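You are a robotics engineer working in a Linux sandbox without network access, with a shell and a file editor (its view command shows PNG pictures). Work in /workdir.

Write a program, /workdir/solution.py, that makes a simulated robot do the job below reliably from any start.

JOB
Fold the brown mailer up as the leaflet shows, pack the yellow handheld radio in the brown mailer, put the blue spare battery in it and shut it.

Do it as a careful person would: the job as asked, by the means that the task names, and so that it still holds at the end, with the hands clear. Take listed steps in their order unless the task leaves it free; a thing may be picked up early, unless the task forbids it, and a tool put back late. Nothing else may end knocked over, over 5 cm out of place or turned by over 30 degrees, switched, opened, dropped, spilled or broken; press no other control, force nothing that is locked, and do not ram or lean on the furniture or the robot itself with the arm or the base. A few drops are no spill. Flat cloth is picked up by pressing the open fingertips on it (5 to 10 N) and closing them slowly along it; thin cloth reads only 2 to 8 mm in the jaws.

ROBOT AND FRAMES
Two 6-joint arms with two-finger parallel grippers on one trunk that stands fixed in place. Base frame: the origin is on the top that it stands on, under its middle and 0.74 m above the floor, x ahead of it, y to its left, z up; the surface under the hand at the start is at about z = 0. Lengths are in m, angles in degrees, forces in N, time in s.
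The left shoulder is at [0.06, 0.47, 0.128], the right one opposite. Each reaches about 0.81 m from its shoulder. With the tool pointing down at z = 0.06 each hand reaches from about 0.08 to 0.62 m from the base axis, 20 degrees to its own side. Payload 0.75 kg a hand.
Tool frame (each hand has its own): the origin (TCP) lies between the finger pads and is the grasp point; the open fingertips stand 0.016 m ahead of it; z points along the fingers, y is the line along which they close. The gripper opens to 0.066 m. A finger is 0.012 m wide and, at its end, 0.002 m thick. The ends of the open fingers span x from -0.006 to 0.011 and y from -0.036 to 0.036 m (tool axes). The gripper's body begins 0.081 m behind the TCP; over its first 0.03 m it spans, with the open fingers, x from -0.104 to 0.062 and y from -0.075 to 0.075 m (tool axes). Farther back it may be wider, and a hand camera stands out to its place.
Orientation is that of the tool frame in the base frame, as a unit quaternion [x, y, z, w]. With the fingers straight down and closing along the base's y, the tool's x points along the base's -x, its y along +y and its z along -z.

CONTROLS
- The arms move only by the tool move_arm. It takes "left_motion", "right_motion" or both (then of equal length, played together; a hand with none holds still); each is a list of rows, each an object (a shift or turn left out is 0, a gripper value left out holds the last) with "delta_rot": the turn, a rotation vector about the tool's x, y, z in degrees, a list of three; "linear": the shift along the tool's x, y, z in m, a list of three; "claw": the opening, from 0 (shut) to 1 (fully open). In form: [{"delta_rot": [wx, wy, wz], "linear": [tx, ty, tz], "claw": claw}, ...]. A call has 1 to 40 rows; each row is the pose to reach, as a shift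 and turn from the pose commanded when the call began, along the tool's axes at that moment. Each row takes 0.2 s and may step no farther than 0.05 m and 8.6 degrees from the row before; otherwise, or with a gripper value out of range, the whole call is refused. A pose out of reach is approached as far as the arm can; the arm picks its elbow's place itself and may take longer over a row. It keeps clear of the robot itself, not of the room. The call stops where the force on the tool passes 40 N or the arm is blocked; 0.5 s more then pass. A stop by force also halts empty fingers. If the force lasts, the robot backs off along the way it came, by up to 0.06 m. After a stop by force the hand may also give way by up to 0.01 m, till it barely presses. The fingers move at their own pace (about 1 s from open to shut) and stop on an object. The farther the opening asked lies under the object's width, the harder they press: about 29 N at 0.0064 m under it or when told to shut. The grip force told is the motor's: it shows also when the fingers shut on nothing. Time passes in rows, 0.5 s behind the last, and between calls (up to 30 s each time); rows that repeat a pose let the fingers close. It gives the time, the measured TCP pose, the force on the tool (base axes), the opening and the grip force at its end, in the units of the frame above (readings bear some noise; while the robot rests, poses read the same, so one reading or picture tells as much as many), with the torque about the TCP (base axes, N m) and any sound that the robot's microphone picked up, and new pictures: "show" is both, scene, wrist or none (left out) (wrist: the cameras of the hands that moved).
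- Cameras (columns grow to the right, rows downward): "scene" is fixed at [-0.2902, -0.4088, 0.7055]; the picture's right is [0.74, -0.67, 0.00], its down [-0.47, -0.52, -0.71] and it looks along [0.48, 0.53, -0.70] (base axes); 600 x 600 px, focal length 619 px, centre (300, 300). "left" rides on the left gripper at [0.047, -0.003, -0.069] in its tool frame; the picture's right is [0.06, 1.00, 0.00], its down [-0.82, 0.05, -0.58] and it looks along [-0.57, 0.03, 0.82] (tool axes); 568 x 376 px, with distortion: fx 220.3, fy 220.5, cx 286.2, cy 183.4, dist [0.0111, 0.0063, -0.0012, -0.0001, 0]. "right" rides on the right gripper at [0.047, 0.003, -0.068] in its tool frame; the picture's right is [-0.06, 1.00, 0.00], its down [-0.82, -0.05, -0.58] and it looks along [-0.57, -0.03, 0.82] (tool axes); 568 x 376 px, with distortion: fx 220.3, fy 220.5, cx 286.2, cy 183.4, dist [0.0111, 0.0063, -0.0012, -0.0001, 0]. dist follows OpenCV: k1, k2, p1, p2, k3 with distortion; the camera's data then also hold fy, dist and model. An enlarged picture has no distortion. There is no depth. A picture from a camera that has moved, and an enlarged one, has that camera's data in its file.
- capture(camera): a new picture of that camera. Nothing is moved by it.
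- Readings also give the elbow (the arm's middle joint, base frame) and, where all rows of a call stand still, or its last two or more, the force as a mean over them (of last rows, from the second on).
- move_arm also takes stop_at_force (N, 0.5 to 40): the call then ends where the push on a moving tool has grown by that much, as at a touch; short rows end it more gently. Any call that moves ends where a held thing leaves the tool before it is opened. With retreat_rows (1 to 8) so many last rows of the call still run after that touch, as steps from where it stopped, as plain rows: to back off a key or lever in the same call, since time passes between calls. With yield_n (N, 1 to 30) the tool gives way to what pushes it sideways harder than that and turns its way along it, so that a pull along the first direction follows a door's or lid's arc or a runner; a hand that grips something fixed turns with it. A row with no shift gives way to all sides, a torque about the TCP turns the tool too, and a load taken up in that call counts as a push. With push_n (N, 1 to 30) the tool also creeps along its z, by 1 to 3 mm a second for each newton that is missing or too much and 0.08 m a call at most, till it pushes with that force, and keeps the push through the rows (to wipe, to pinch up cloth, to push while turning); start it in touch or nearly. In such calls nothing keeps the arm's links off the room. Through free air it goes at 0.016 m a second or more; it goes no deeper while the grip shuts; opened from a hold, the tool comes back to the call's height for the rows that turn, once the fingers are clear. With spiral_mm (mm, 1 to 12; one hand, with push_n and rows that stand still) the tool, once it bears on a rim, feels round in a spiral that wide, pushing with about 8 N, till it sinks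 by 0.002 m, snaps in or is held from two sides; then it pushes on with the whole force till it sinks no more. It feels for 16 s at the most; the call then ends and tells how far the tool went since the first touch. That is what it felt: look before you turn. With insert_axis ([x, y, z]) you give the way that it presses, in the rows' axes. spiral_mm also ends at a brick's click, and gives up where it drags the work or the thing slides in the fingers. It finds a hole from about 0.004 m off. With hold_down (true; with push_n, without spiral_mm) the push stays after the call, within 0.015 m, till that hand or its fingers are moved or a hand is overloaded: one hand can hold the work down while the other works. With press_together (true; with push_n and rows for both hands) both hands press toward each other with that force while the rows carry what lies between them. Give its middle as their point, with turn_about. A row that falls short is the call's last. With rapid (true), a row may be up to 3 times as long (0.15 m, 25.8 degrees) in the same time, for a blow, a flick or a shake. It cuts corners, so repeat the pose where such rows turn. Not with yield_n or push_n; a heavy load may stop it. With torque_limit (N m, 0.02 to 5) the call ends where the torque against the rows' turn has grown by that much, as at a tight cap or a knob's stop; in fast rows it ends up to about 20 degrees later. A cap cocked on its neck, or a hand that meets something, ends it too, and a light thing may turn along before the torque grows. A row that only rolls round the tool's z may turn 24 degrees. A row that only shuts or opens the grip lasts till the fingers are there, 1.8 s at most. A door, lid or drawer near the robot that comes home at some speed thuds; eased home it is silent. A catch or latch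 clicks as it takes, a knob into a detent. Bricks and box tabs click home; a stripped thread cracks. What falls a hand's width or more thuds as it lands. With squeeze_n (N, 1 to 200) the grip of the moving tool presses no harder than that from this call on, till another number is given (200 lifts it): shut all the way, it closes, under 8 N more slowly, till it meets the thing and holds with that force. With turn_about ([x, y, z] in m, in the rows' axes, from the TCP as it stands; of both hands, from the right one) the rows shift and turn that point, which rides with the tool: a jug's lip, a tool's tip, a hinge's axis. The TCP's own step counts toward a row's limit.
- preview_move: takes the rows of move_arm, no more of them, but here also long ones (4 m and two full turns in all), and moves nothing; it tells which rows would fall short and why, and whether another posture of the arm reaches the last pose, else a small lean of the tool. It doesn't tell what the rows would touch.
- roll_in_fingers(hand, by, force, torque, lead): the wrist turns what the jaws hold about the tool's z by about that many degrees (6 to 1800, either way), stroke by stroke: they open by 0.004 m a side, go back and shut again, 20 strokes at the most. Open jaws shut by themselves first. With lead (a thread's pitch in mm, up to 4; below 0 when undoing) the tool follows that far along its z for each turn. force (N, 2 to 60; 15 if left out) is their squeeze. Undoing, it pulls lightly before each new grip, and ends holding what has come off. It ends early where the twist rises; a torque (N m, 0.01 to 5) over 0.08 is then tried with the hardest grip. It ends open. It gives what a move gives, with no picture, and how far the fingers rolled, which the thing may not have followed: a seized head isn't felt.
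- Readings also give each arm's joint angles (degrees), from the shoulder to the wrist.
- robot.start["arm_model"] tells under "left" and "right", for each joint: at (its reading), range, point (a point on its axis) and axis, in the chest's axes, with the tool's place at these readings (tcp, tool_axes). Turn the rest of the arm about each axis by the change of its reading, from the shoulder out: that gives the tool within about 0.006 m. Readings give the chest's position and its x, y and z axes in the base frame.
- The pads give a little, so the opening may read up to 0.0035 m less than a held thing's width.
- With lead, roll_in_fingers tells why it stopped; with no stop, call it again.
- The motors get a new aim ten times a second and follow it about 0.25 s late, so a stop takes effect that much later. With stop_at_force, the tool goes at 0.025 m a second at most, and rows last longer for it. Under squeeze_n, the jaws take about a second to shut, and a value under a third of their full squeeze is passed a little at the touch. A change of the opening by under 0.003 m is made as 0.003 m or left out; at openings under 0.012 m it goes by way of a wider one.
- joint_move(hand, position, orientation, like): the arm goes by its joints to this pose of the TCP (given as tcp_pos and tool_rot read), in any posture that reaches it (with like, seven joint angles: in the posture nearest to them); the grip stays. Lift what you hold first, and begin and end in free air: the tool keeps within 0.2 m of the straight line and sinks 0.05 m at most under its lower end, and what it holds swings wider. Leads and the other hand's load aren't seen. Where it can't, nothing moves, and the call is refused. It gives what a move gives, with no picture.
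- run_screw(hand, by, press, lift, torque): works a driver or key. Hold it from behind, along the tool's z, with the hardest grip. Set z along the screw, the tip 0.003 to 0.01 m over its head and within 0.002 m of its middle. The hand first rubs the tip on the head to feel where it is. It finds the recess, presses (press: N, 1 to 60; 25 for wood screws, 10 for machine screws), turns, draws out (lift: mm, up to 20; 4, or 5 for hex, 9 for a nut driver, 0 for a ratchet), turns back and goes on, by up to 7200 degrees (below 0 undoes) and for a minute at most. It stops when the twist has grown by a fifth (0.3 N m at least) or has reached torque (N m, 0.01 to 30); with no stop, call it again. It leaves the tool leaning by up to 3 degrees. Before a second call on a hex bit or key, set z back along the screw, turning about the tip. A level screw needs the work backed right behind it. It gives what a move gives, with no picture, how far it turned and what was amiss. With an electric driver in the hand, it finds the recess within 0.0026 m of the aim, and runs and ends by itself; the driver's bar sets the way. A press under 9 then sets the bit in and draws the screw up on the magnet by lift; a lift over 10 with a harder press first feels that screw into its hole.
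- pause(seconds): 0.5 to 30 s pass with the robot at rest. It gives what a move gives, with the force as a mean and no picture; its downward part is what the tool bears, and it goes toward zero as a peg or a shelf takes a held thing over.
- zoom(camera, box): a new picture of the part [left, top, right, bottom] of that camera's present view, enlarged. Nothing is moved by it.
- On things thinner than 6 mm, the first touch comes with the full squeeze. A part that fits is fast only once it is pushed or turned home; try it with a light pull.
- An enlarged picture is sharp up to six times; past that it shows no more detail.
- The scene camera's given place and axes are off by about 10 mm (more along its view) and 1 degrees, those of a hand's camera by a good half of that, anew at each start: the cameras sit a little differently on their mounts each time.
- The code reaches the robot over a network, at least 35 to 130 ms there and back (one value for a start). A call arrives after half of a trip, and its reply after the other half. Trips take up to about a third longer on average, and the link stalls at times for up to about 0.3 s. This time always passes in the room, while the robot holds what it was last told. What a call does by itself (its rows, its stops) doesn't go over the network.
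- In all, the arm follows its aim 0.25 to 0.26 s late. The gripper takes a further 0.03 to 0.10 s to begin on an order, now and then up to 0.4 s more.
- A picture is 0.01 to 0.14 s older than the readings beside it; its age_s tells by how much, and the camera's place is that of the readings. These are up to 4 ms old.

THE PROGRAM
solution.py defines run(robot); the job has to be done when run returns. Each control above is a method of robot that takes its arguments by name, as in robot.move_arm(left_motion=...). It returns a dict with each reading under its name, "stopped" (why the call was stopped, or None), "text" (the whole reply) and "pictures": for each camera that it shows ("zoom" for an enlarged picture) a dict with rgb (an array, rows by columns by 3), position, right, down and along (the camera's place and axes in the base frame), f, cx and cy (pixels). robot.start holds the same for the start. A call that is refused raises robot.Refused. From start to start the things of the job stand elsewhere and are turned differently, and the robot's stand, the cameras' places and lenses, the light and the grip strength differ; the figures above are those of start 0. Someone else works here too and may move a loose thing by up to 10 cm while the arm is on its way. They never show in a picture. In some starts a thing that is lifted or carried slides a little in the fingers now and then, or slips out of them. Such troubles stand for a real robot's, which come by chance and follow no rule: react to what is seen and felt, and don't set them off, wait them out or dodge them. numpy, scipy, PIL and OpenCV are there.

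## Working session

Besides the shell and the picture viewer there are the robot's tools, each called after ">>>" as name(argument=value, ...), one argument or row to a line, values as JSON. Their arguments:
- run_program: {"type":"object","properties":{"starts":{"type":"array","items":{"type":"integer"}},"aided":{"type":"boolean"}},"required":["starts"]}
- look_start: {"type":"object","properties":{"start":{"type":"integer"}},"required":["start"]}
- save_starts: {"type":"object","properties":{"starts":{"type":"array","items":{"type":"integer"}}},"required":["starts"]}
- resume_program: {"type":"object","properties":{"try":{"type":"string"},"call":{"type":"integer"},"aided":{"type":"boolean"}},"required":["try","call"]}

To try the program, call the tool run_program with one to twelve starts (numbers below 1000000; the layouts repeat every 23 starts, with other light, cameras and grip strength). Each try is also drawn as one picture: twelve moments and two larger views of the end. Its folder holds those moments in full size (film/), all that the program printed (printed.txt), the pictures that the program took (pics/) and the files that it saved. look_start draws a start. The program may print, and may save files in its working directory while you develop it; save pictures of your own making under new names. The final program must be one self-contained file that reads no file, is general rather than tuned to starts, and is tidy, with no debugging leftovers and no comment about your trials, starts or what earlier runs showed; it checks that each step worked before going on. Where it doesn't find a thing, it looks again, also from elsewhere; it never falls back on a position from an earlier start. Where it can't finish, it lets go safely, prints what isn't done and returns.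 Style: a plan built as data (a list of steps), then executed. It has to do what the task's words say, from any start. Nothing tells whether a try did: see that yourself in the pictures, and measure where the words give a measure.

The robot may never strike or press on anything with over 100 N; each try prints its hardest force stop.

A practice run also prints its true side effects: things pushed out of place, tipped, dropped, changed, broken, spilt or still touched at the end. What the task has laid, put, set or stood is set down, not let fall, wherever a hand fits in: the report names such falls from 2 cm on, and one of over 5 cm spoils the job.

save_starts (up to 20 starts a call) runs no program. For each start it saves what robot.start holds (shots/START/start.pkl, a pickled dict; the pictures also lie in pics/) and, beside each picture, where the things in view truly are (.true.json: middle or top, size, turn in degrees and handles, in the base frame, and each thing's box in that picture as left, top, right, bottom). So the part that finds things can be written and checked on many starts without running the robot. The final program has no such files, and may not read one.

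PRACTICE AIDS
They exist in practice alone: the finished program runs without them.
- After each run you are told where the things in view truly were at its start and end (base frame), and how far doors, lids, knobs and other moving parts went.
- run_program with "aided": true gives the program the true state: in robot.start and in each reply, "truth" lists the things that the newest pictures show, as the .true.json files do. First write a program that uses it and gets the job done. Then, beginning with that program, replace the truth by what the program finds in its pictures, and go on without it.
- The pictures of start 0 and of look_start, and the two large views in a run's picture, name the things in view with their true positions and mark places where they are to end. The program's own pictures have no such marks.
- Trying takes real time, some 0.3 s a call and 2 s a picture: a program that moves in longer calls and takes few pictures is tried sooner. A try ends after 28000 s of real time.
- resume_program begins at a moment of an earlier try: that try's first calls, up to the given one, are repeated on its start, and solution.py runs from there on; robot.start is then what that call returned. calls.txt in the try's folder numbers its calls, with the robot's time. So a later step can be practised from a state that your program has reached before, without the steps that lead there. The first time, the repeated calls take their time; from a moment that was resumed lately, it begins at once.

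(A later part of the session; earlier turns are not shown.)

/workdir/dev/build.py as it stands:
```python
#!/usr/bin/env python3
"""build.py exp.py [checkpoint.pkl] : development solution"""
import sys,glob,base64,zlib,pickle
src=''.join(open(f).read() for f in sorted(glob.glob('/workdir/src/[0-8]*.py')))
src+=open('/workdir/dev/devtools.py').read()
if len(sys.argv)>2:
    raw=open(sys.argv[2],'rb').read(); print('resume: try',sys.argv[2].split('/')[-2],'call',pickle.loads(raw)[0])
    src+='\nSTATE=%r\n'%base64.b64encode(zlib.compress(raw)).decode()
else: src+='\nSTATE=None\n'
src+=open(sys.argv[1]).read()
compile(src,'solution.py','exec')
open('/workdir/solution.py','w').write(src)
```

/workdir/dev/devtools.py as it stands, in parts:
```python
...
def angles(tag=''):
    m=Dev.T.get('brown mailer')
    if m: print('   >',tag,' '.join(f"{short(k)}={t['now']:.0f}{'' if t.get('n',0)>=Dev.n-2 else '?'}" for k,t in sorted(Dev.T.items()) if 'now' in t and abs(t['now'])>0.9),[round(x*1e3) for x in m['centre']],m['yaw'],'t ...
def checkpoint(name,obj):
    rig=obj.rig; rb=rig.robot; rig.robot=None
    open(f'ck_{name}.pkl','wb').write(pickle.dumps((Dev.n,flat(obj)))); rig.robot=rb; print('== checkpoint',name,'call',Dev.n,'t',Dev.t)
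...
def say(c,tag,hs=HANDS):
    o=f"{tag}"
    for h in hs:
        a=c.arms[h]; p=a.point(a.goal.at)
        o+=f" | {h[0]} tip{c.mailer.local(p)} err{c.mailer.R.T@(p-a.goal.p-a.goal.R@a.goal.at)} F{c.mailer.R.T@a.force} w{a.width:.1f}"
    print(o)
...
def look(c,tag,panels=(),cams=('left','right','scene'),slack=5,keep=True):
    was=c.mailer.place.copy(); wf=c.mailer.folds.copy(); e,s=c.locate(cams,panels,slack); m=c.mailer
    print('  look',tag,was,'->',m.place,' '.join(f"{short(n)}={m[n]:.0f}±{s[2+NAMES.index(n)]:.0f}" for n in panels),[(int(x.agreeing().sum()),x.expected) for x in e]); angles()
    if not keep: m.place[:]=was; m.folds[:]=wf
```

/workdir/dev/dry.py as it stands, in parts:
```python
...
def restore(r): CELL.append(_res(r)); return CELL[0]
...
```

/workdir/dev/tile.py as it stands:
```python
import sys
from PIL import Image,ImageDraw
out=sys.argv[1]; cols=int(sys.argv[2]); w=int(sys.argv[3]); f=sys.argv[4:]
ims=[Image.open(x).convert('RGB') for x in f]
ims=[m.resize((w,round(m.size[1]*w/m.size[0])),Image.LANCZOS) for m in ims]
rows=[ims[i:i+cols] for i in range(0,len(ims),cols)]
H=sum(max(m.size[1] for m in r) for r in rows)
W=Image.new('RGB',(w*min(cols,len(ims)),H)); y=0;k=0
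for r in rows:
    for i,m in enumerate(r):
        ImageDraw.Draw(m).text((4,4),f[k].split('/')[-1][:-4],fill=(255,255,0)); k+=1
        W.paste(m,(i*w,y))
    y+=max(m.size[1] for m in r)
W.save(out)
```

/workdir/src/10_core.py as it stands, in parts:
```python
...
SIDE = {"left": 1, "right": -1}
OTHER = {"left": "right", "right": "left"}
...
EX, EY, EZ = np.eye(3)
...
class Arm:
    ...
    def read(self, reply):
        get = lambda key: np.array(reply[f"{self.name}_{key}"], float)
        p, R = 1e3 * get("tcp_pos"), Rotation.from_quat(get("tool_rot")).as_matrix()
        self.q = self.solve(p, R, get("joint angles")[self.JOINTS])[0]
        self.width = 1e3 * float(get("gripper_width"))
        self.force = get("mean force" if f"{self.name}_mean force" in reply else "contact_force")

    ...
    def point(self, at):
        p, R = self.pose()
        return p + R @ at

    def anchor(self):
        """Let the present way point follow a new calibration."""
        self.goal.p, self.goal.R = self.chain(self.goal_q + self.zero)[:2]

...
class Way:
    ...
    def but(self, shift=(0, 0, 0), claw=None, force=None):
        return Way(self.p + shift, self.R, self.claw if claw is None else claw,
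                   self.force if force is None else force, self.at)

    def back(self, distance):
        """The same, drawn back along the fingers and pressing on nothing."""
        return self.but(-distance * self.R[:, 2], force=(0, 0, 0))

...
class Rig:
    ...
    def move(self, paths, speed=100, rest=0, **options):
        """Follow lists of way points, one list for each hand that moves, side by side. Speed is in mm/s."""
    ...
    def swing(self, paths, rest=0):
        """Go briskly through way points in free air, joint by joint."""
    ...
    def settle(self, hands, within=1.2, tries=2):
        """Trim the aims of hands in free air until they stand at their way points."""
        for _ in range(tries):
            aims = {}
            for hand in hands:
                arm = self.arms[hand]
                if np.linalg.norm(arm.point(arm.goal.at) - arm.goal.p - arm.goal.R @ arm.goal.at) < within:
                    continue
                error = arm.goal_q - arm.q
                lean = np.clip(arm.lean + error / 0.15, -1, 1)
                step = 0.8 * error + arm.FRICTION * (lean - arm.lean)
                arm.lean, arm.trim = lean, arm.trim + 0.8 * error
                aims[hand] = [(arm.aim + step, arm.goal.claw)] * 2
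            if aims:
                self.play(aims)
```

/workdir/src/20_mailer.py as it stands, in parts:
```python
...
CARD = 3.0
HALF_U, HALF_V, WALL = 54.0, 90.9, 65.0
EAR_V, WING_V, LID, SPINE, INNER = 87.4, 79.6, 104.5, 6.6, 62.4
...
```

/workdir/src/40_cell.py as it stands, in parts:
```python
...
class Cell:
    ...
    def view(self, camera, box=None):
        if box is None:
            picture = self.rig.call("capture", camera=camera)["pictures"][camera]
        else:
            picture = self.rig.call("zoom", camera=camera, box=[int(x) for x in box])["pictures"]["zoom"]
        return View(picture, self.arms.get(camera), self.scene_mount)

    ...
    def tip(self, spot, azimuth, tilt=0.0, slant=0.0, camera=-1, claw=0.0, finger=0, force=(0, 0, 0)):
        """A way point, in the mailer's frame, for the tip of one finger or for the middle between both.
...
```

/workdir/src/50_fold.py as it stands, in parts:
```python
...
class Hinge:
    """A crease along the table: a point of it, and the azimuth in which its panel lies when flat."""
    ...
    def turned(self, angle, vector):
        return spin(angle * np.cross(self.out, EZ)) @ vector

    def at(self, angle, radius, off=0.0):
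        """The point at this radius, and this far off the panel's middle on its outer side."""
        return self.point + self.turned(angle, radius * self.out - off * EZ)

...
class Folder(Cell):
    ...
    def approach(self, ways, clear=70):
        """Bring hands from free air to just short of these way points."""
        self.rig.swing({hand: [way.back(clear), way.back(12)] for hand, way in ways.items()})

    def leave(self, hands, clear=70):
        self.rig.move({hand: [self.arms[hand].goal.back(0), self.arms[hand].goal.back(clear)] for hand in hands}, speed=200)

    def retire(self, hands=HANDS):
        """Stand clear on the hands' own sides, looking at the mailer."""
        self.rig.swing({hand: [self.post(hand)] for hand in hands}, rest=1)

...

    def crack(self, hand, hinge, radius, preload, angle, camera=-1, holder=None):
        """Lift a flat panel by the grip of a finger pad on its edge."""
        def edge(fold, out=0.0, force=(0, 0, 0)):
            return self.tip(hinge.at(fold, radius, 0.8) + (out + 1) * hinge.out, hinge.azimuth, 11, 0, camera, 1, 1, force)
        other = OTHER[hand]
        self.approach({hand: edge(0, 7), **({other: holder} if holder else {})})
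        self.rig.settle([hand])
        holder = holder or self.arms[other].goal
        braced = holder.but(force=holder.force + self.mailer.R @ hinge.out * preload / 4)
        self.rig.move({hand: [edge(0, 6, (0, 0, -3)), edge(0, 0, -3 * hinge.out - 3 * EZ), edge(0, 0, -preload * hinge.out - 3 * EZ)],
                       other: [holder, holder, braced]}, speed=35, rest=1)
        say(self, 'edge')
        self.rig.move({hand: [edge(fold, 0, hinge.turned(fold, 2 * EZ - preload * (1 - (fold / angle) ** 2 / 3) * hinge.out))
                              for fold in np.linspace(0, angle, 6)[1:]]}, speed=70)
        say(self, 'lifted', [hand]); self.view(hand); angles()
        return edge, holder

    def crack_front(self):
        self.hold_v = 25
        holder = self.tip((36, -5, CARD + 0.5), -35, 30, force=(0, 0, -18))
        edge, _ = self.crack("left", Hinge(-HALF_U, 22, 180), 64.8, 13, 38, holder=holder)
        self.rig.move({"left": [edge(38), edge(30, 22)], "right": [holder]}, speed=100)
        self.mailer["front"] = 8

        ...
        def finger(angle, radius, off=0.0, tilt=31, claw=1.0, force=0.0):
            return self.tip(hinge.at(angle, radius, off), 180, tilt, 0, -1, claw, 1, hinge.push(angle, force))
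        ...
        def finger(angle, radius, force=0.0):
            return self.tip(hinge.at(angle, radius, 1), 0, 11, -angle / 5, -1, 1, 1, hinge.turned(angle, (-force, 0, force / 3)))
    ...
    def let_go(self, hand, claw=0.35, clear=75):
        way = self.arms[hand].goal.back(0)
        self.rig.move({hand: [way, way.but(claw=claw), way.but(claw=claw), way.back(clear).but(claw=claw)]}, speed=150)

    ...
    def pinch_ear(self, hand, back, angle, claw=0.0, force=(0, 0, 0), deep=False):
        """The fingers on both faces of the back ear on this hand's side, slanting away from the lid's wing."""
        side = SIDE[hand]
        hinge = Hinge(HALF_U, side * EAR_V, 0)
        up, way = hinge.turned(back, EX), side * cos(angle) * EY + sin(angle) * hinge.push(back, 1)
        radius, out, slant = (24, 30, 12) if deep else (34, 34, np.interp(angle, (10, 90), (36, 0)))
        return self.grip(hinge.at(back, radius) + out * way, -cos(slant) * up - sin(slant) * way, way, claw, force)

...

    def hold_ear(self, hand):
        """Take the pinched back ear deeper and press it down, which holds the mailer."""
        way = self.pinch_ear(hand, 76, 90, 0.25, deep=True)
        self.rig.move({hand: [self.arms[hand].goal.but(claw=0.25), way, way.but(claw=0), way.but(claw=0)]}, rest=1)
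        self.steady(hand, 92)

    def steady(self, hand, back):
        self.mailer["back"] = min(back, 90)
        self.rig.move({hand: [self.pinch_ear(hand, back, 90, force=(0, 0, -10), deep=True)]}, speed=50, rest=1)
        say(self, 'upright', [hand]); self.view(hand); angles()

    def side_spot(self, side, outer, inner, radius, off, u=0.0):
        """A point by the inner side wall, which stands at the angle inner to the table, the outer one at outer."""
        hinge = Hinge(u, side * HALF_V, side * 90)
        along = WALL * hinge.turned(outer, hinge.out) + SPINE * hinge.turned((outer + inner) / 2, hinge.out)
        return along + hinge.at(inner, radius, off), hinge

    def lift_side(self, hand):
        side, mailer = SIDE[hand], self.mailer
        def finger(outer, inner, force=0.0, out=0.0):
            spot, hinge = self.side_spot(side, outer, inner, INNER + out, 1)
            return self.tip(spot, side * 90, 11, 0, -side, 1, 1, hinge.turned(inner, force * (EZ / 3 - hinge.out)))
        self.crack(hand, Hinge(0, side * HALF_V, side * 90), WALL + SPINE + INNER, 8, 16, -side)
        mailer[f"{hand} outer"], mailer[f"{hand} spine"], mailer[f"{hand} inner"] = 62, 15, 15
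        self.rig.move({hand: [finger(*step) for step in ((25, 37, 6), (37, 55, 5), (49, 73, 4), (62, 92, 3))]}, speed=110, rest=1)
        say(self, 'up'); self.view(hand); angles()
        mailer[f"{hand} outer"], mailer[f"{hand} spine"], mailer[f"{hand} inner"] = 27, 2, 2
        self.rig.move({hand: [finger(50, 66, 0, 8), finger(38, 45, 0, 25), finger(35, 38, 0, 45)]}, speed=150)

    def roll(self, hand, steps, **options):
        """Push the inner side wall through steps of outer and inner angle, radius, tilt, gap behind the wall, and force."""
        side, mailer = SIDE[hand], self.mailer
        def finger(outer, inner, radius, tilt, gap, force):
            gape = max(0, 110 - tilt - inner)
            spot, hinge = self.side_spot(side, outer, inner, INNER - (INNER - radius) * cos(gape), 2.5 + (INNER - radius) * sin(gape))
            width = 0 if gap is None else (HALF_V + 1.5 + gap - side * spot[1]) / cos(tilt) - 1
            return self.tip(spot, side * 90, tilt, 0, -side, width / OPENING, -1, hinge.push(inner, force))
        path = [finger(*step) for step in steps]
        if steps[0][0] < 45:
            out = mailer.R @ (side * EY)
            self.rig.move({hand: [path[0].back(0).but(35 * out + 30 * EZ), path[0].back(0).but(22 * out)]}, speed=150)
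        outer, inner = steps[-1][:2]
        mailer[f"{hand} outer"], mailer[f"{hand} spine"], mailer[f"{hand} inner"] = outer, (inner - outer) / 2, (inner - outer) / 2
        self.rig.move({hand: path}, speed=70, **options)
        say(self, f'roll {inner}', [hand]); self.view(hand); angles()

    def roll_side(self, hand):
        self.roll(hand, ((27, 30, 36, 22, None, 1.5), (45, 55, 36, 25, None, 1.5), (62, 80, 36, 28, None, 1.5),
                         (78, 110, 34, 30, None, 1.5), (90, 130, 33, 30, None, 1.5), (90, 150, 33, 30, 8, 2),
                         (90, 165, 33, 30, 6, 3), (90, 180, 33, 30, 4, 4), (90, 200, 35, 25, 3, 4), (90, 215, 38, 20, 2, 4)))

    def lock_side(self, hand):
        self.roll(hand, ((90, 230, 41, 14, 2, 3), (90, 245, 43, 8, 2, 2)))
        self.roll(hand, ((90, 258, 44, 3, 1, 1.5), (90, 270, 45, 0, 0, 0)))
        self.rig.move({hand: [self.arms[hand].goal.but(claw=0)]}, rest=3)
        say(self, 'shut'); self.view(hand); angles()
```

```bash
cd /workdir; head -n 30 runs/032_start14/printed.txt | cut -c1-200; ls runs/032_start14/pics | grep png | tr '\n' ' '
```

```text
right front ear | l tip[-55.8  49.4  29.8] err[ 0.3  0.9 -2.3] F[-1.6  4.  10.8] w2.0 | r tip[-36.5 -54.6  24.7] err[-0.8 -0.1  2. ] F[ 0.1 -8.1  0.6] w0.0
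   >  back=72 front=84 Lbe=-1 Lfe=-1 Rbe=-1 Rfe=169 [219, 141, 2] -89.0 tilt 0
ear | r tip[  65.6 -121.    34.1] err[0.1 0.4 0.6] F[-1.2 -3.9  1.1] w6.2
   >  back=71 front=86 Lbe=-1 Lfe=-1 lid=-48 Rbe=-1 Rfe=98 [220, 129, 2] -104.0 tilt 0
ear90 | r tip[ 26.8 -88.7  40.6] err[ 3.1 -1.3  1.7] F[-1.3 -8.2 -1.2] w5.5
   >  back=73 front=87 Lbe=-1 Lfe=-1? lid=-50 Rbe=90 Rfe=98 [220, 129, 2] -105.0 tilt 1
ear158 | l tip[-56.5  48.9  29.8] err[-0.5  0.5 -2.2] F[-2.3  3.4 11.5] w2.0 | r tip[ 38.  -62.1  34.1] err[-6.3 -6.2 -2.4] F[ -1.6 -17.8  -1.3] w4.3
   >  back=77 front=85 Lbe=-1 Lfe=-1? lid=-50 Rbe=147 Rfe=98 [221, 128, 2] -106.0 tilt 0
  look ears [220. 128. -15.] -> [220.  127.  -15.1] front=82±0 back=72±0 lid=-48±0 [(208, 332), (293, 416), (283, 442)]
   >  back=73? front=84? Lbe=-1 Lfe=-1 lid=-50 Rbe=85 Rfe=98 tuck=1? [223, 129, 2] -105.0 tilt 0
front | r tip[-58.1 -49.   34.5] err[0.1 1.  2.7] F[ 0.1 -4.4 13.2] w2.0
== checkpoint ear2 call 112 t 201.2
left front ear | l tip[-33.5  56.2  22.3] err[ 2.9  1.8 -0.9] F[5.5 1.4 2.8] w0.0 | r tip[-59.3 -49.   34.2] err[-1.1  1.   2.3] F[-0.8 -3.1 12.3] w2.0
   >  back=72 front=79 Lbe=-1 Lfe=151 lid=-50? Rbe=85 Rfe=98 tuck=1? [225, 129, 2] -105.0 tilt 0
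ear | l tip[ 65.3 120.4  31.6] err[ 0.6 -1.  -2.2] F[ 1.  -0.1  1.6] w6.2
   >  back=72 front=81 Lbe=-1 Lfe=87 lid=-50? Rbe=85 Rfe=98 tuck=1? [225, 129, 2] -105.0 tilt 0
ear90 | l tip[25.  89.7 38.8] err[ 1.3  2.3 -0.1] F[-3.   3.8 -0.5] w6.6
   >  back=75 front=83 Lbe=84 Lfe=87 lid=-50? Rbe=85 Rfe=98 tuck=1? [224, 129, 3] -105.0 tilt 2
ear158 | l tip[39.2 59.7 33.9] err[-5.1  3.8 -2.6] F[-5.3  7.2 -0.4] w3.9 | r tip[-57.1 -48.5  34.3] err[1.2 1.5 2.5] F[ 0.1 -2.4 12.2] w2.3
   >  back=76 front=82 Lbe=146 Lfe=87 lid=-50 Rbe=85 Rfe=98 tuck=1? [225, 132, 3] -103.0 tilt 1
== checkpoint ear4 call 126 t 233.7
upright | l tip[24.  88.5 22.4] err[ 0.8  1.1 -2. ] F[ 5.8 -3.2  4.3] w2.0
   >  back=85 front=81 Lbe=89 Lfe=87 lid=-50? Rbe=85 Rfe=98 tuck=1? [227, 129, 2] -104.0 tilt 0
== checkpoint up call 131 t 243.3
edge | l tip[20.3 90.  21.7] err[-2.9  2.6 -2.7] F[1.1 1.  3.2] w2.0 | r tip[  -1.  -223.4    2. ] err[-1.   2.5  1.3] F[-0.8 -8.3  0.7] w65.9
lifted | r tip[  -1.3 -218.    37. ] err[-1.3  3.  -0.6] F[ 0.1 -2.6 -3.8] w65.9
   >  back=86 front=81 Lbe=89 Lfe=87 lid=-50? Rbe=85 Rfe=98 Rinner=6 Router=10 Rtop=7 tuck=1? [225, 143, 2] -99.0 tilt 0
up | l tip[20.  89.7 21.6] err[-3.2  2.3 -2.8] F[1.  1.1 4. ] w2.0 | r tip[   0.8 -123.6  125. ] err[ 0.8 -1.9 -2.8] F[-1.  -8.  -2.2] w65.9
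   >  back=86 front=81 Lbe=89 Lfe=87 lid=-50 Rbe=85 Rfe=98 Rinner=6 Router=10 Rtop=7 tuck=1? [225, 143, 2] -99.0 tilt 0
roll 215 | r tip[  2.8 -57.5  43.8] err[ 2.8 -5.  -6. ] F[-0.4 -5.7  0.1] w44.1
119_scene.png 122_right.png 130_right.png 132_right.png 134_right.png 142_left.png 143_right.png 144_scene.png 150_left.png 155_left.png 158_left.png 160_left.png 166_left.png 173_right.png 175_right.png 179_right.png 182_right.png 184_right.png 186_right.png 
```

```bash
cd /workdir/runs/032_start14/pics && python3 ../../../dev/tile.py ../../../tmp/a.png 3 500 130_right.png 134_right.png 173_right.png 175_right.png 144_scene.png ../film/$(ls ../film | grep png | sed -n 11p)
```

```text
(no output)
```

View /workdir/tmp/a.png

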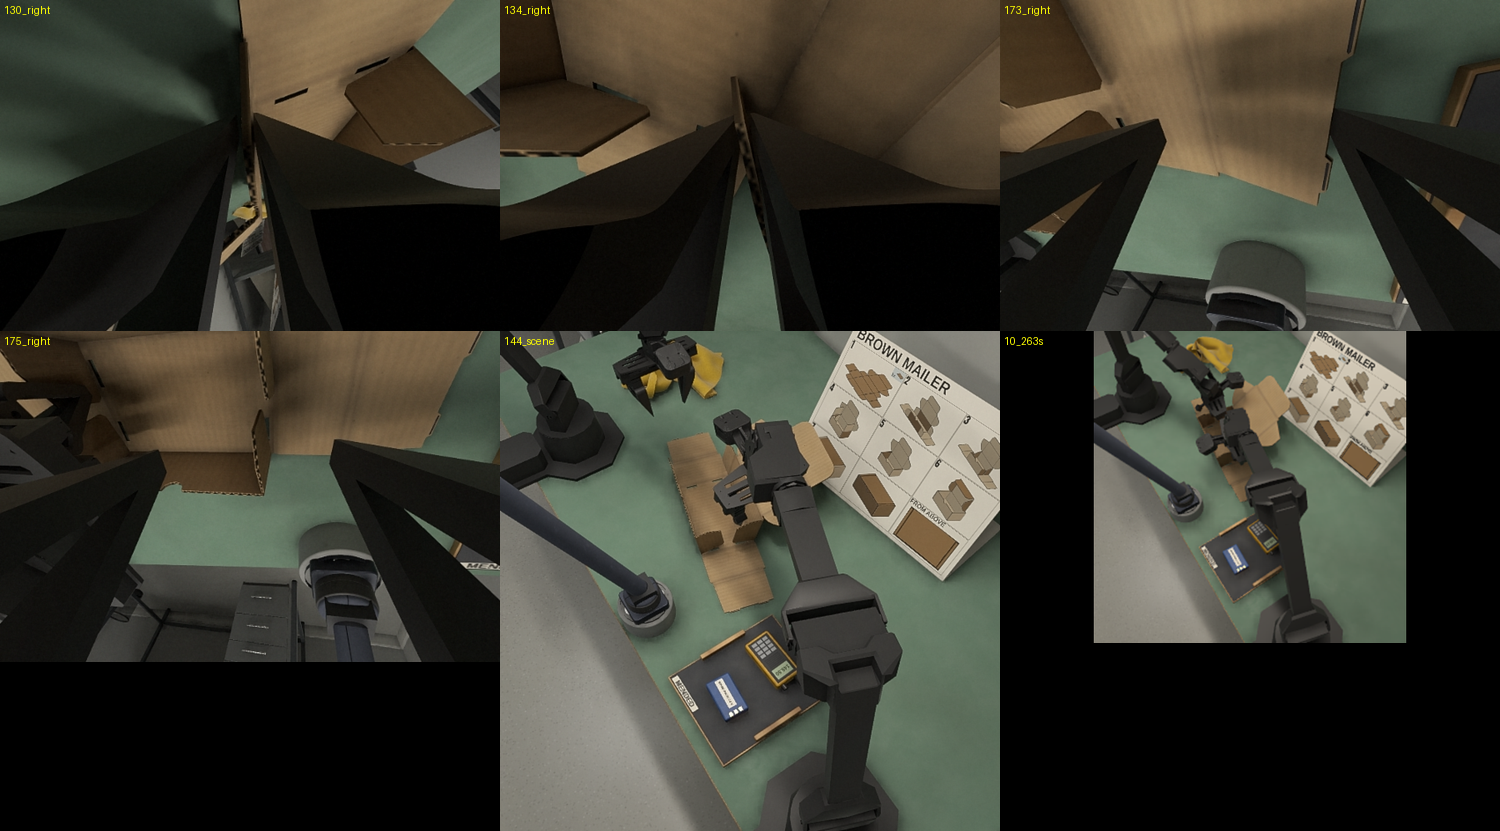

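```bash
cd /workdir && python3 - <<'E'
p='src/50_fold.py'; s=open(p).read()
s=s.replace('''        say(self, 'edge')
''','''        say(self, 'edge')
        out, way = self.mailer.R @ hinge.out, self.arms[hand].goal
        self.mailer.place[:2] += (out * (out @ (self.arms[hand].point(way.at) - way.p - way.R @ way.at)))[:2]
''')
s=s.replace('''        self.rig.move({hand: [edge(fold, 0, hinge.turned(fold, 2 * EZ - preload * (1 - (fold / angle) ** 2 / 3) * hinge.out))
                              for fold in np.linspace(0, angle, 6)[1:]]}, speed=70)''','''        self.rig.move({hand: [edge(fold, 0, hinge.turned(fold, 2 * EZ - preload * (1 - (fold / angle) ** 2 / 3) * hinge.out))
                              for fold in np.linspace(0, angle, 6)]}, speed=70)''')
s=s.replace("((25, 37, 6), (37, 55, 5), (49, 73, 4), (62, 92, 3))]}, speed=110, rest=1)","((16, 40, 6), (30, 64, 5), (46, 86, 4), (64, 106, 3))]}, speed=110, rest=1)")
s=s.replace('''mailer[f"{hand} inner"] = 62, 15, 15''','''mailer[f"{hand} inner"] = 64, 21, 21''')
s=s.replace('''mailer[f"{hand} inner"] = 27, 2, 2
        self.rig.move({hand: [finger(50, 66, 0, 8), finger(38, 45, 0, 25), finger(35, 38, 0, 45)]}, speed=150)''','''mailer[f"{hand} inner"] = 28, 5, 5
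        self.rig.move({hand: [finger(52, 78, 0, 8), finger(40, 55, 0, 25), finger(35, 45, 0, 45)]}, speed=150)
        self.view(hand); angles()''')
s=s.replace("((27, 30, 36, 22, None, 1.5), (45, 55, 36, 25, None, 1.5)","((27, 36, 36, 22, None, 1.5), (45, 58, 36, 25, None, 1.5)")
open(p,'w').write(s)
E
cat > dev/e16.py <<'E'
def run(robot):
    c=restore(robot)
    c.steady('left',82); c.lift_side('right'); checkpoint('lift',c); c.roll(  'right',((27, 36, 36, 22, None, 1.5), (45, 58, 36, 25, None, 1.5), (62, 80, 36, 28, None, 1.5),
                         (78, 110, 34, 30, None, 1.5), (90, 130, 33, 30, None, 1.5)))
    c.steady('left',95)
    c.roll('right',((90, 150, 33, 30, 8, 2),(90, 165, 33, 30, 6, 3), (90, 180, 33, 30, 4, 4))); checkpoint('flat',c)
    c.roll('right',((90, 200, 35, 25, 3, 4), (90, 215, 38, 20, 2, 4))); checkpoint('roll',c); c.lock_side('right'); checkpoint('lock',c)
    c.let_go('right',.55); c.view('right'); angles()
E
python3 dev/build.py dev/e16.py runs/032_start14/ck_up.pkl && python3 dev/dry.py
```

```text
resume: try 032_start14 call 131
  1s steady run 3 {l.finger/Lbe: -1}
  4s approach crack 11 {l.finger/Lbe: -1}
  6s crack lift_side 5 {l.finger/Lbe: -1}
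  7s crack lift_side 6 {l.finger/Lbe: -1}
  10s lift_side run 9 {l.finger/Lbe: -1}
  11s lift_side run 5 {l.finger/Lbe: -1}
  14s roll run 9 {l.finger/Lbe: -1}
  17s roll run 15 {l.finger/Lbe: -1}
  19s steady run 4 {l.finger/Lbe: -1}
  21s roll run 7 {l.finger/Lbe: -1}
  22s roll run 2 {l.finger/Lbe: -1}
  23s roll lock_side 2 {l.finger/Lbe: -1}
  24s roll lock_side 2 {l.finger/Lbe: -1, r.finger/Router: 0, r.finger/Rinner: 0, r.finger/Rspine: 2}
  25s lock_side run 4 {l.finger/Lbe: -1, r.finger/Rfe: 1, r.finger/Router: 2, r.finger/Rbe: 0, r.finger/Rinner: 2, r.finger/Rspine: 2}
  28s let_go 9 {l.finger/Lbe: -1, r.finger/Rfe: 1, r.finger/Router: 0, r.finger/Rbe: 0, r.finger/Rinner: 0, r.finger/Rspine: 2}
time 28
```

>>> resume_program(
  try="032_start14",
  call=131,
  aided=true,
)

```text
start 14: the program ran to its end; ended at 277 s after 29 calls; force stops 0; side effects: parcel left back ear is still touched; picture: runs/033_start14/film.png
truly, at the start (base frame, m): brown mailer middle [0.156, 0.147, 0.002], turned -92.0 degrees; yellow handheld radio middle [0.136, -0.223, 0.021], turned -86.0 degrees; brown mailer inside top [0.16, 0.147, 0.003], turned -92.0 degrees; blue spare battery middle [0.035, -0.221, 0.019], turned -93.0 degrees; brown mailer lid middle [0.327, 0.141, 0.002], turned to -0.0 degrees (shut 90.0, open 0.0); brown mailer back wall middle [0.242, 0.144, 0.002], turned to -0.0 degrees (shut 90.0, open 0.0); brown mailer left lid wing middle [0.331, 0.244, 0.002], turned to 0.0 degrees (shut 90.0, open 0.0); brown mailer left back ear middle [0.245, 0.255, 0.002], turned to 0.0 degrees (shut 90.0, open 0.0); brown mailer tuck flap middle [0.408, 0.138, 0.002], turned to -0.0 degrees (shut 90.0, open 0.0); brown mailer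 right lid wing middle [0.323, 0.037, 0.002], turned to 0.0 degrees (shut 90.0, open 0.0); brown mailer right back ear middle [0.237, 0.033, 0.002], turned to 0.0 degrees (shut 90.0, open 0.0); brown mailer left outer wall middle [0.161, 0.271, 0.002], turned to -0.0 degrees (shut 90.0, open 0.0); brown mailer left wall top middle [0.162, 0.307, 0.002], turned to 0.0 degrees (shut 90.0, open 0.0); brown mailer right inner wall middle [0.148, -0.047, 0.002], turned to 0.0 degrees (shut 90.0, open 0.0); mailer leaflet middle [0.565, -0.026, 0.133], turned -82.0 degrees; brown mailer right outer wall middle [0.151, 0.024, 0.002], turned to -0.0 degrees (shut 90.0, open 0.0)
truly, at the end (base frame, m): brown mailer middle [0.223, 0.145, 0.002], turned -99.0 degrees; yellow handheld radio middle [0.136, -0.223, 0.021], turned -86.0 degrees; brown mailer inside top [0.227, 0.144, 0.003], turned -99.0 degrees; blue spare battery middle [0.035, -0.221, 0.019], turned -93.0 degrees; brown mailer left back ear middle [0.265, 0.228, 0.032], turned to 88.3 degrees (shut 90.0, open 0.0); brown mailer left outer wall middle [0.242, 0.267, 0.002], turned to 0.3 degrees (shut 90.0, open 0.0); brown mailer left front ear middle [0.202, 0.238, 0.036], turned to 87.1 degrees (shut 90.0, open 0.0); brown mailer left wall top middle [0.248, 0.302, 0.002], turned to -0.0 degrees (shut 90.0, open 0.0); brown mailer right front ear middle [0.175, 0.066, 0.036], turned to 93.8 degrees (shut 90.0, open 0.0); brown mailer right back ear middle [0.238, 0.053, 0.032], turned to 87.5 degrees (shut 90.0, open 0.0); brown mailer right lid wing middle [0.296, 0.029, 0.102], turned to 0.1 degrees (shut 90.0, open 0.0); brown mailer back wall middle [0.275, 0.137, 0.034], turned to 92.6 degrees (shut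 90.0, open 0.0); brown mailer left lid wing middle [0.328, 0.233, 0.102], turned to 0.1 degrees (shut 90.0, open 0.0); brown mailer left inner wall middle [0.253, 0.337, 0.002], turned to -0.0 degrees (shut 90.0, open 0.0); brown mailer right outer wall middle [0.204, 0.023, 0.002], turned to 0.0 degrees (shut 90.0, open 0.0); brown mailer front wall middle [0.165, 0.154, 0.033], turned to 80.3 degrees (shut 90.0, open 0.0)
truly, parts that move: brown mailer lid turns from 90 (shut) to 0 (open) degrees: -0 at the start, -50.3 to -0 on the way, -50.3 at the end; brown mailer back wall turns from 90 (shut) to 0 (open) degrees: -0 at the start, -0 to 92.6 on the way, 92.6 at the end; brown mailer left lid wing turns from 90 (shut) to 0 (open) degrees: 0 at the start, 0 to 0.2 on the way, 0.1 at the end; brown mailer left back ear turns from 90 (shut) to 0 (open) degrees: 0 at the start, -1 to 146 on the way, 88.3 at the end; brown mailer tuck flap turns from 90 (shut) to 0 (open) degrees: -0 at the start, -0 to -0 on the way, -0 at the end; brown mailer right lid wing turns from 90 (shut) to 0 (open) degrees: 0 at the start, 0 to 0.1 on the way, 0.1 at the end; brown mailer right back ear turns from 90 (shut) to 0 (open) degrees: 0 at the start, -1 to 146.6 on the way, 87.5 at the end; brown mailer left outer wall turns from 90 (shut) to 0 (open) degrees: -0 at the start, -0 to 0.6 on the way, 0.3 at the end
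upright | l tip[23.  88.2 25. ] err[-4.6  0.8 -4.4] F[-4.1  2.4  6.4] w2.0
   >  back=79 front=81 Lbe=89 Lfe=87 lid=-50 Rbe=85 Rfe=98 [225, 141, 2] -99.0 tilt 0
edge | l tip[23.9 88.4 24.8] err[-3.7  1.  -4.6] F[-3.4  3.8  5.6] w2.0 | r tip[  -0.8 -224.4    0.8] err[-0.8  1.5  0.1] F[-0.2 -9.6  0.9] w65.9
lifted | r tip[  -0.6 -215.1   39.2] err[-0.6  5.9  1.5] F[ 0.6 -0.5 -2.5] w65.9
   >  back=80 front=81? Lbe=91 Lfe=87 lid=-50? Rbe=85 Rfe=98 [227, 145, 2] -100.0 tilt 0
up | l tip[25.4 88.5 24.7] err[-2.2  2.6 -4.7] F[-2.1  3.   2.4] w2.0 | r tip[   3.3 -105.4  124.1] err[ 3.3 -1.7 -2.7] F[-0.7 -7.4 -2.6] w65.9
   >  back=80 front=81 Lbe=91 Lfe=87 lid=-50 Rbe=85 Rfe=98 [227, 144, 2] -100.0 tilt 0
   >  back=80 front=81 Lbe=91 Lfe=87 lid=-50 Rbe=85 Rfe=98 [227, 144, 2] -100.0 tilt 0
== checkpoint lift call 143 t 257.8
roll 130 | r tip[  2.  -68.8 100.1] err[2.  0.5 0.5] F[-1.1 -6.6 -0.2] w0.0
   >  back=80 front=81 Lbe=91 Lfe=87 lid=-50 Rbe=85 Rfe=98 [226, 143, 2] -100.0 tilt 0
upright | l tip[17.2 91.  17.1] err[-4.9  3.6 -5.7] F[ 3.2 -3.9  1.6] w2.0
   >  back=93 front=81 Lbe=88 Lfe=87 lid=-50? Rbe=85 Rfe=98 [225, 145, 2] -98.0 tilt 0
roll 180 | r tip[ -0.  -53.9  68.9] err[-0.  -0.7 -4.8] F[ 0.  -0.2  1.6] w48.0
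   >  back=93 front=81 Lbe=88 Lfe=87 lid=-50? Rbe=85 Rfe=98 [225, 145, 2] -98.0 tilt 0
== checkpoint flat call 150 t 268.0
roll 215 | r tip[  3.9 -56.1  44.3] err[ 3.9 -3.7 -5.5] F[-0.3 -6.3  0.6] w44.1
   >  back=93 front=81 Lbe=88 Lfe=87 lid=-50? Rbe=85 Rfe=98 [225, 145, 2] -98.0 tilt 0
== checkpoint roll call 152 t 269.3
roll 245 | r tip[  2.9 -65.3  30.7] err[ 2.9 -1.3  0.7] F[ 0.3 -6.9 -0.2] w29.3
   >  back=93 front=81 Lbe=88 Lfe=87 lid=-50? Rbe=85 Rfe=98 [225, 145, 2] -98.0 tilt 0
roll 270 | r tip[  2.7 -81.2  25.6] err[2.7 0.6 4.1] F[-0.5 -8.5 -1.2] w10.1
   >  back=92 front=81 Lbe=88 Lfe=87 lid=-50? Rbe=86 Rfe=97 [225, 145, 2] -98.0 tilt 0
shut | l tip[16.2 90.8 16.8] err[-5.8  3.4 -6. ] F[ 2.4 -2.8  1. ] w2.0 | r tip[  0.3 -80.5  25.9] err[0.3 1.3 4.4] F[-0.9 -5.   0.1] w2.0
   >  back=92 front=80 Lbe=88 Lfe=87 lid=-50? Rbe=87 Rfe=94 [223, 145, 2] -99.0 tilt 0
== checkpoint lock call 158 t 273.6
   >  back=93 front=80 Lbe=88 Lfe=87 lid=-50? Rbe=88 Rfe=94 [223, 145, 2] -99.0 tilt 0
```

```bash
cd /workdir && python3 - <<'E'
p='src/50_fold.py'; s=open(p).read()
s=s.replace("def crack(self, hand, hinge, radius, preload, angle, camera=-1, holder=None):","def crack(self, hand, hinge, radius, preload, angle, camera=-1, holder=None, curl=0.0):")
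s=s.replace('''[edge(fold, 0, hinge.turned(fold, 2 * EZ - preload * (1 - (fold / angle) ** 2 / 3) * hinge.out))
                              for fold in np.linspace(0, angle, 6)]}''','''[edge(angle * k, -curl * k, hinge.turned(angle * k, 2 * EZ - preload * (1 - (not curl) * k * k / 3) * hinge.out))
                              for k in np.linspace(0, 1, 6)]}''')
old=s[s.index('    def lift_side'):s.index('    def roll(self')]
new='''    def on_floor(self, hand):
        """The shut fingers pressing on the floor of the box, on their own side."""
        side = SIDE[hand]
        return self.tip((0, side * 42, CARD + 0.5), side * 90, 10, side * 8, -side, force=(0, 0, -18))

    def lift_side(self, hand):
        side, mailer = SIDE[hand], self.mailer
        def finger(outer, inner, force=0.0, out=0.0):
            spot, hinge = self.side_spot(side, outer, inner, INNER + out, 1)
            return self.tip(spot, side * 90, 11, 0, -side, 1, 1, hinge.turned((outer + inner) / 2, 1.5 * EZ - force * hinge.out))
        self.crack(hand, Hinge(0, side * HALF_V, side * 90), WALL + SPINE + INNER, 8, 18, -side, self.on_floor(OTHER[hand]), 2.5)
        mailer[f"{hand} outer"], mailer[f"{hand} spine"], mailer[f"{hand} inner"] = 64, 18, 18
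        self.rig.move({hand: [finger(*step) for step in ((16, 44, 7), (30, 62, 6), (46, 81, 5), (64, 100, 4))]}, speed=110, rest=1)
        say(self, 'up'); self.view(hand); angles()
        mailer[f"{hand} outer"], mailer[f"{hand} spine"], mailer[f"{hand} inner"] = 28, 5, 5
        self.rig.move({hand: [finger(52, 78, 0, 8), finger(40, 55, 0, 25), finger(35, 45, 0, 45)]}, speed=150)
        self.leave([OTHER[hand]], 90)

'''
s=s.replace(old,new)
old=s[s.index('    def hold_ear'):s.index('    def steady')]
new='''    def hold_ear(self, hand):
        """Pinch the folded back ear, by which the back wall is stood upright and the mailer held."""
        way = self.pinch_ear(hand, self.mailer["back"], 90, 0.45, deep=True)
        self.rig.swing({hand: [way.back(90), way.back(50)]})
        self.rig.move({hand: [way, way.but(claw=0), way.but(claw=0)]}, rest=1)
        say(self, 'ear', [hand]); self.view(hand); angles()

'''
s=s.replace(old,new)
s=s.replace("self.pinch_ear(hand, back, 90, force=(0, 0, -10), deep=True)","self.pinch_ear(hand, back, 90, force=(0, 0, -3), deep=True)")
open(p,'w').write(s)
E
cat > dev/e16.py <<'E'
def run(robot):
    c=restore(robot)
    c.steady('left',74); c.let_go('left',.3); c.retire(); look(c,'ears',['front','back','lid']); checkpoint('free',c)
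    c.lift_side('right'); look(c,'lift',['back','lid','right outer','right spine','right inner']); c.hold_ear('left'); c.steady('left',80); checkpoint('lift',c)
    c.roll(  'right',((27, 36, 36, 22, None, 1.5), (45, 58, 36, 25, None, 1.5), (62, 80, 36, 28, None, 1.5),
                         (78, 110, 34, 30, None, 1.5), (90, 130, 33, 30, None, 1.5)))
    c.steady('left',91)
    c.roll('right',((90, 150, 33, 30, 8, 2),(90, 165, 33, 30, 6, 3), (90, 180, 33, 30, 4, 4))); checkpoint('flat',c)
    c.roll('right',((90, 200, 35, 25, 3, 4), (90, 215, 38, 20, 2, 4))); checkpoint('roll',c); c.lock_side('right'); checkpoint('lock',c)
    c.let_go('right',.55); c.view('right'); angles()
E
python3 dev/build.py dev/e16.py runs/032_start14/ck_up.pkl && python3 dev/dry.py -v
```

```text
resume: try 032_start14 call 131
  1s steady run 4 {l.finger/Lbe: -1} l[ 50   6 119  -1  57  36]
  3s let_go 7 {l.finger/Lbe: -1} l[ 50   0 111  -1  71  36]
  6s retire run 8 {} l[ 42 -28 126   6  73 -53] r[ 67  16  76   8  75 -17]
  8s approach crack 9 {} r[ 71  16 108   6  44 -94] l[  61    1  132   -3   34 -131]
  10s crack lift_side 6 {} r[ 71  18 107   6  43 -94] l[  61    3  132   -3   31 -131]
  12s crack lift_side 6 {} r[ 71  16 102   6  51 -93]
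  14s lift_side run 9 {} r[ 73  32  58   5  78 -91]
  16s lift_side run 5 {} r[ 71   9  96   5  64 -93]
  17s leave lift_side 4 {} l[  61  -11  128   -4   50 -131]
  20s hold_ear run 13 {} l[ 50   2 114  -1  67  36]
  22s hold_ear run 8 {l.finger/Lbe: -1} l[ 50   6 119  -1  57  36]
  23s steady run 2 {l.finger/Lbe: -1} l[ 53   3 124  -6  51  41]
  26s roll run 9 {l.finger/Lbe: -1} r[ 69   4 123  10  31 -99]
  29s roll run 15 {l.finger/Lbe: -1} r[ 72  22  87   9  41 -94]
  31s steady run 3 {l.finger/Lbe: -1} l[ 59  -1 131 -18  41  56]
  33s roll run 7 {l.finger/Lbe: -1} r[ 72  24  92  10  34 -96]
  34s roll run 2 {l.finger/Lbe: -1} r[ 72  30  81   7  48 -93]
  35s roll lock_side 2 {l.finger/Lbe: -1} r[ 73  38  68   5  65 -91]
  36s roll lock_side 2 {l.finger/Lbe: -1, r.finger/Router: 0, r.finger/Rinner: 0, r.finger/Rspine: 2} r[ 73  43  60   4  77 -90]
  37s lock_side run 4 {l.finger/Lbe: -1, r.finger/Rfe: 1, r.finger/Router: 2, r.finger/Rbe: 0, r.finger/Rinner: 2, r.finger/Rspine: 2} r[ 73  43  60   4  77 -90]
  39s let_go 9 {l.finger/Lbe: -1, r.finger/Rfe: 1, r.finger/Router: 0, r.finger/Rbe: 0, r.finger/Rinner: 0, r.finger/Rspine: 2} r[ 73  41  50   4  89 -90]
time 39
```

>>> resume_program(
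  try="032_start14",
  call=131,
  aided=true,
)

```text
start 14: the program crashed; ended at 257 s after 11 calls; force stops 1, the hardest at 41 N; side effects: parcel is still touched; parcel right inner is still touched; picture: runs/034_start14/film.png
truly, at the start (base frame, m): brown mailer middle [0.156, 0.147, 0.002], turned -92.0 degrees; yellow handheld radio middle [0.136, -0.223, 0.021], turned -86.0 degrees; brown mailer inside top [0.16, 0.147, 0.003], turned -92.0 degrees; blue spare battery middle [0.035, -0.221, 0.019], turned -93.0 degrees; brown mailer lid middle [0.327, 0.141, 0.002], turned to -0.0 degrees (shut 90.0, open 0.0); brown mailer back wall middle [0.242, 0.144, 0.002], turned to -0.0 degrees (shut 90.0, open 0.0); brown mailer left lid wing middle [0.331, 0.244, 0.002], turned to 0.0 degrees (shut 90.0, open 0.0); brown mailer left back ear middle [0.245, 0.255, 0.002], turned to 0.0 degrees (shut 90.0, open 0.0); brown mailer tuck flap middle [0.408, 0.138, 0.002], turned to -0.0 degrees (shut 90.0, open 0.0); brown mailer right lid wing middle [0.323, 0.037, 0.002], turned to 0.0 degrees (shut 90.0, open 0.0); brown mailer right back ear middle [0.237, 0.033, 0.002], turned to 0.0 degrees (shut 90.0, open 0.0); brown mailer left outer wall middle [0.161, 0.271, 0.002], turned to -0.0 degrees (shut 90.0, open 0.0); brown mailer left wall top middle [0.162, 0.307, 0.002], turned to 0.0 degrees (shut 90.0, open 0.0); brown mailer right inner wall middle [0.148, -0.047, 0.002], turned to 0.0 degrees (shut 90.0, open 0.0); mailer leaflet middle [0.565, -0.026, 0.133], turned -82.0 degrees; brown mailer right outer wall middle [0.151, 0.024, 0.002], turned to -0.0 degrees (shut 90.0, open 0.0)
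truly, at the end (base frame, m): brown mailer middle [0.227, 0.14, 0.002], turned -99.0 degrees; yellow handheld radio middle [0.136, -0.223, 0.021], turned -86.0 degrees; brown mailer inside top [0.231, 0.14, 0.003], turned -99.0 degrees; blue spare battery middle [0.035, -0.221, 0.019], turned -93.0 degrees; brown mailer right inner wall middle [0.195, -0.052, 0.002], turned to -0.0 degrees (shut 90.0, open 0.0); brown mailer right wall top middle [0.201, -0.017, 0.002], turned to -0.0 degrees (shut 90.0, open 0.0); brown mailer left front ear middle [0.207, 0.234, 0.036], turned to 87.1 degrees (shut 90.0, open 0.0); brown mailer left back ear middle [0.284, 0.222, 0.039], turned to 85.1 degrees (shut 90.0, open 0.0); brown mailer front wall middle [0.169, 0.15, 0.033], turned to 80.7 degrees (shut 90.0, open 0.0); brown mailer left outer wall middle [0.247, 0.262, 0.002], turned to 0.2 degrees (shut 90.0, open 0.0); brown mailer right outer wall middle [0.207, 0.019, 0.002], turned to 0.2 degrees (shut 90.0, open 0.0); brown mailer back wall middle [0.291, 0.13, 0.032], turned to 69.6 degrees (shut 90.0, open 0.0); brown mailer left wall top middle [0.253, 0.298, 0.002], turned to 0.0 degrees (shut 90.0, open 0.0); brown mailer right back ear middle [0.254, 0.045, 0.039], turned to 85.3 degrees (shut 90.0, open 0.0); brown mailer right front ear middle [0.178, 0.063, 0.036], turned to 97.8 degrees (shut 90.0, open 0.0); brown mailer left inner wall middle [0.259, 0.332, 0.002], turned to -0.0 degrees (shut 90.0, open 0.0)
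truly, parts that move: brown mailer lid turns from 90 (shut) to 0 (open) degrees: -0 at the start, -50.3 to -0 on the way, -50.3 at the end; brown mailer back wall turns from 90 (shut) to 0 (open) degrees: -0 at the start, -0 to 85.2 on the way, 69.6 at the end; brown mailer left lid wing turns from 90 (shut) to 0 (open) degrees: 0 at the start, 0 to 0.2 on the way, 0.1 at the end; brown mailer left back ear turns from 90 (shut) to 0 (open) degrees: 0 at the start, 0 to 89.2 on the way, 85.1 at the end; brown mailer tuck flap turns from 90 (shut) to 0 (open) degrees: -0 at the start, -0 to -0 on the way, -0 at the end; brown mailer right lid wing turns from 90 (shut) to 0 (open) degrees: 0 at the start, 0 to 0.1 on the way, 0.1 at the end; brown mailer right back ear turns from 90 (shut) to 0 (open) degrees: 0 at the start, 0 to 85.4 on the way, 85.3 at the end; brown mailer left outer wall turns from 90 (shut) to 0 (open) degrees: -0 at the start, -0 to 0.4 on the way, 0.2 at the end
upright | l tip[29.3 88.  31.1] err[-2.5  0.6 -1.7] F[-2.9  2.  -0.4] w2.0
   >  back=70 front=81 Lbe=89 Lfe=87 lid=-50 Rbe=85 Rfe=98 [227, 141, 2] -99.0 tilt 0
  look ears [220. 138. -10.] -> [223.8 137.9  -9.5] front=78±0 back=70±0 lid=-50±0 [(265, 401), (242, 377), (282, 447)]
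   >  back=70? front=81? Lbe=85 Lfe=87 lid=-50? Rbe=85 Rfe=98 [227, 140, 2] -99.0 tilt 0
== checkpoint free call 138 t 249.7
   !! 142 ['stopped in row 6 (left hand): the force on the tool passed its limit at 41 N (the readings are from after the stop); the commanded pose is now the measured one']
Traceback (most recent call last):
  File "solution.py", line 1040, in run
    c.lift_side('right'); look(c,'lift',['back','lid','right outer','right spine','right inner']); c.hold_ear('left'); c.steady('left',80); checkpoint('lift',c)
    ~~~~~~~~~~~^^^^^^^^^
  File "solution.py", line 946, in lift_side
    self.crack(hand, Hinge(0, side * HALF_V, side * 90), WALL + SPINE + INNER, 8, 18, -side, self.on_floor(OTHER[hand]), 2.5)
    ~~~~~~~~~~^^^^^^^^^^^^^^^^^^^^^^^^^^^^^^^^^^^^^^^^^^^^^^^^^^^^^^^^^^^^^^^^^^^^^^^^^^^^^^^^^^^^^^^^^^^^^^^^^^^^^^^^^^^^^^^
  File "solution.py", line 755, in crack
    self.rig.move({hand: [edge(0, 6, (0, 0, -3)), edge(0, 0, -3 * hinge.out - 3 * EZ), edge(0, 0, -preload * hinge.out - 3 * EZ)],
    ~~~~~~~~~~~~~^^^^^^^^^^^^^^^^^^^^^^^^^^^^^^^^^^^^^^^^^^^^^^^^^^^^^^^^^^^^^^^^^^^^^^^^^^^^^^^^^^^^^^^^^^^^^^^^^^^^^^^^^^^^^^^^^
  File "solution.py", line 240, in move
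    self.play({hand: rows + rows[-1:] * rest for hand, rows in aims.items()}, **options)
    ~~~~~~~~~^^^^^^^^^^^^^^^^^^^^^^^^^^^^^^^^^^^^^^^^^^^^^^^^^^^^^^^^^^^^^^^^^^^^^^^^^^^
  File "solution.py", line 291, in play
    raise Failed(f"a move was stopped: {stopped}")
<run_path>.Failed: a move was stopped: stopped in row 6 (left hand): the force on the tool passed its limit at 41 N (the readings are from after the stop); the commanded pose is now the measured one
```

```bash
cd /workdir && python3 - <<'E'
p='src/10_core.py'; s=open(p).read()
s=s.replace('''    def anchor(self):''','''    def miss(self):
        """How far the working point of the tool is from where the present way point wants it."""
        return self.point(self.goal.at) - self.goal.p - self.goal.R @ self.goal.at

    def anchor(self):''')
s=s.replace("if np.linalg.norm(arm.point(arm.goal.at) - arm.goal.p - arm.goal.R @ arm.goal.at) < within:","if np.linalg.norm(arm.miss()) < within:")
open(p,'w').write(s)
p='src/50_fold.py'; s=open(p).read()
old=s[s.index('    def crack(self'):s.index('    def crack_front')]
new='''    def crack(self, hand, hinge, radius, preload, angle, camera=-1, holder=None, curl=0.0):
        """Lift a flat panel by the grip of a finger pad on its edge."""
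        def edge(fold, out=0.0, force=(0, 0, 0)):
            return self.tip(hinge.at(fold, radius, 0.8) + (out + 1) * hinge.out, hinge.azimuth, 11, 0, camera, 1, 1, force)
        rig, other, out = self.rig, OTHER[hand], self.mailer.R @ hinge.out
        self.approach({hand: edge(0, 7), **({other: holder} if holder else {})})
        rig.settle([hand])
        if holder:
            rig.move({hand: [edge(0, 6, -3 * EZ)], other: [holder.but(force=-6 * EZ)]}, speed=35, rest=1)
            say(self, 'touch')
            holder = holder.but(self.arms[other].miss()[2] * EZ)
        holder = holder or self.arms[other].goal
        rig.move({hand: [edge(0, 6, -3 * EZ), edge(0, 0, -3 * hinge.out - 3 * EZ), edge(0, 0, -preload * hinge.out - 3 * EZ)],
                  other: [holder, holder, holder.but(force=holder.force + out * preload / 4)]}, speed=35, rest=1)
        say(self, 'edge')
        self.mailer.place[:2] += out[:2] * (out @ self.arms[hand].miss())
        rig.move({hand: [edge(angle * k, -curl * k, hinge.turned(angle * k, 2 * EZ - preload * (1 - (not curl) * k * k / 3) * hinge.out))
                         for k in np.linspace(0, 1, 6)]}, speed=70)
        say(self, 'lifted'); self.view(hand); angles()
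        return edge, holder

'''
s=s.replace(old,new)
s=s.replace("side * 90, 10, side * 8, -side, force=(0, 0, -18))","side * 90, 5, 0, -side, force=(0, 0, -13))")
open(p,'w').write(s)
E
sed -i "s/    c.steady('left',74); c.let_go.*//" dev/e16.py
python3 dev/build.py dev/e16.py runs/034_start14/ck_free.pkl && python3 dev/dry.py | head -5
```

```text
resume: try 034_start14 call 138
  18s hold_ear run 8 {l.finger/Lbe: -1}
  19s steady run 3 {l.finger/Lbe: -1}
  21s roll run 9 {l.finger/Lbe: -1}
  25s roll run 15 {l.finger/Lbe: -1}
  26s steady run 3 {l.finger/Lbe: -1}
```

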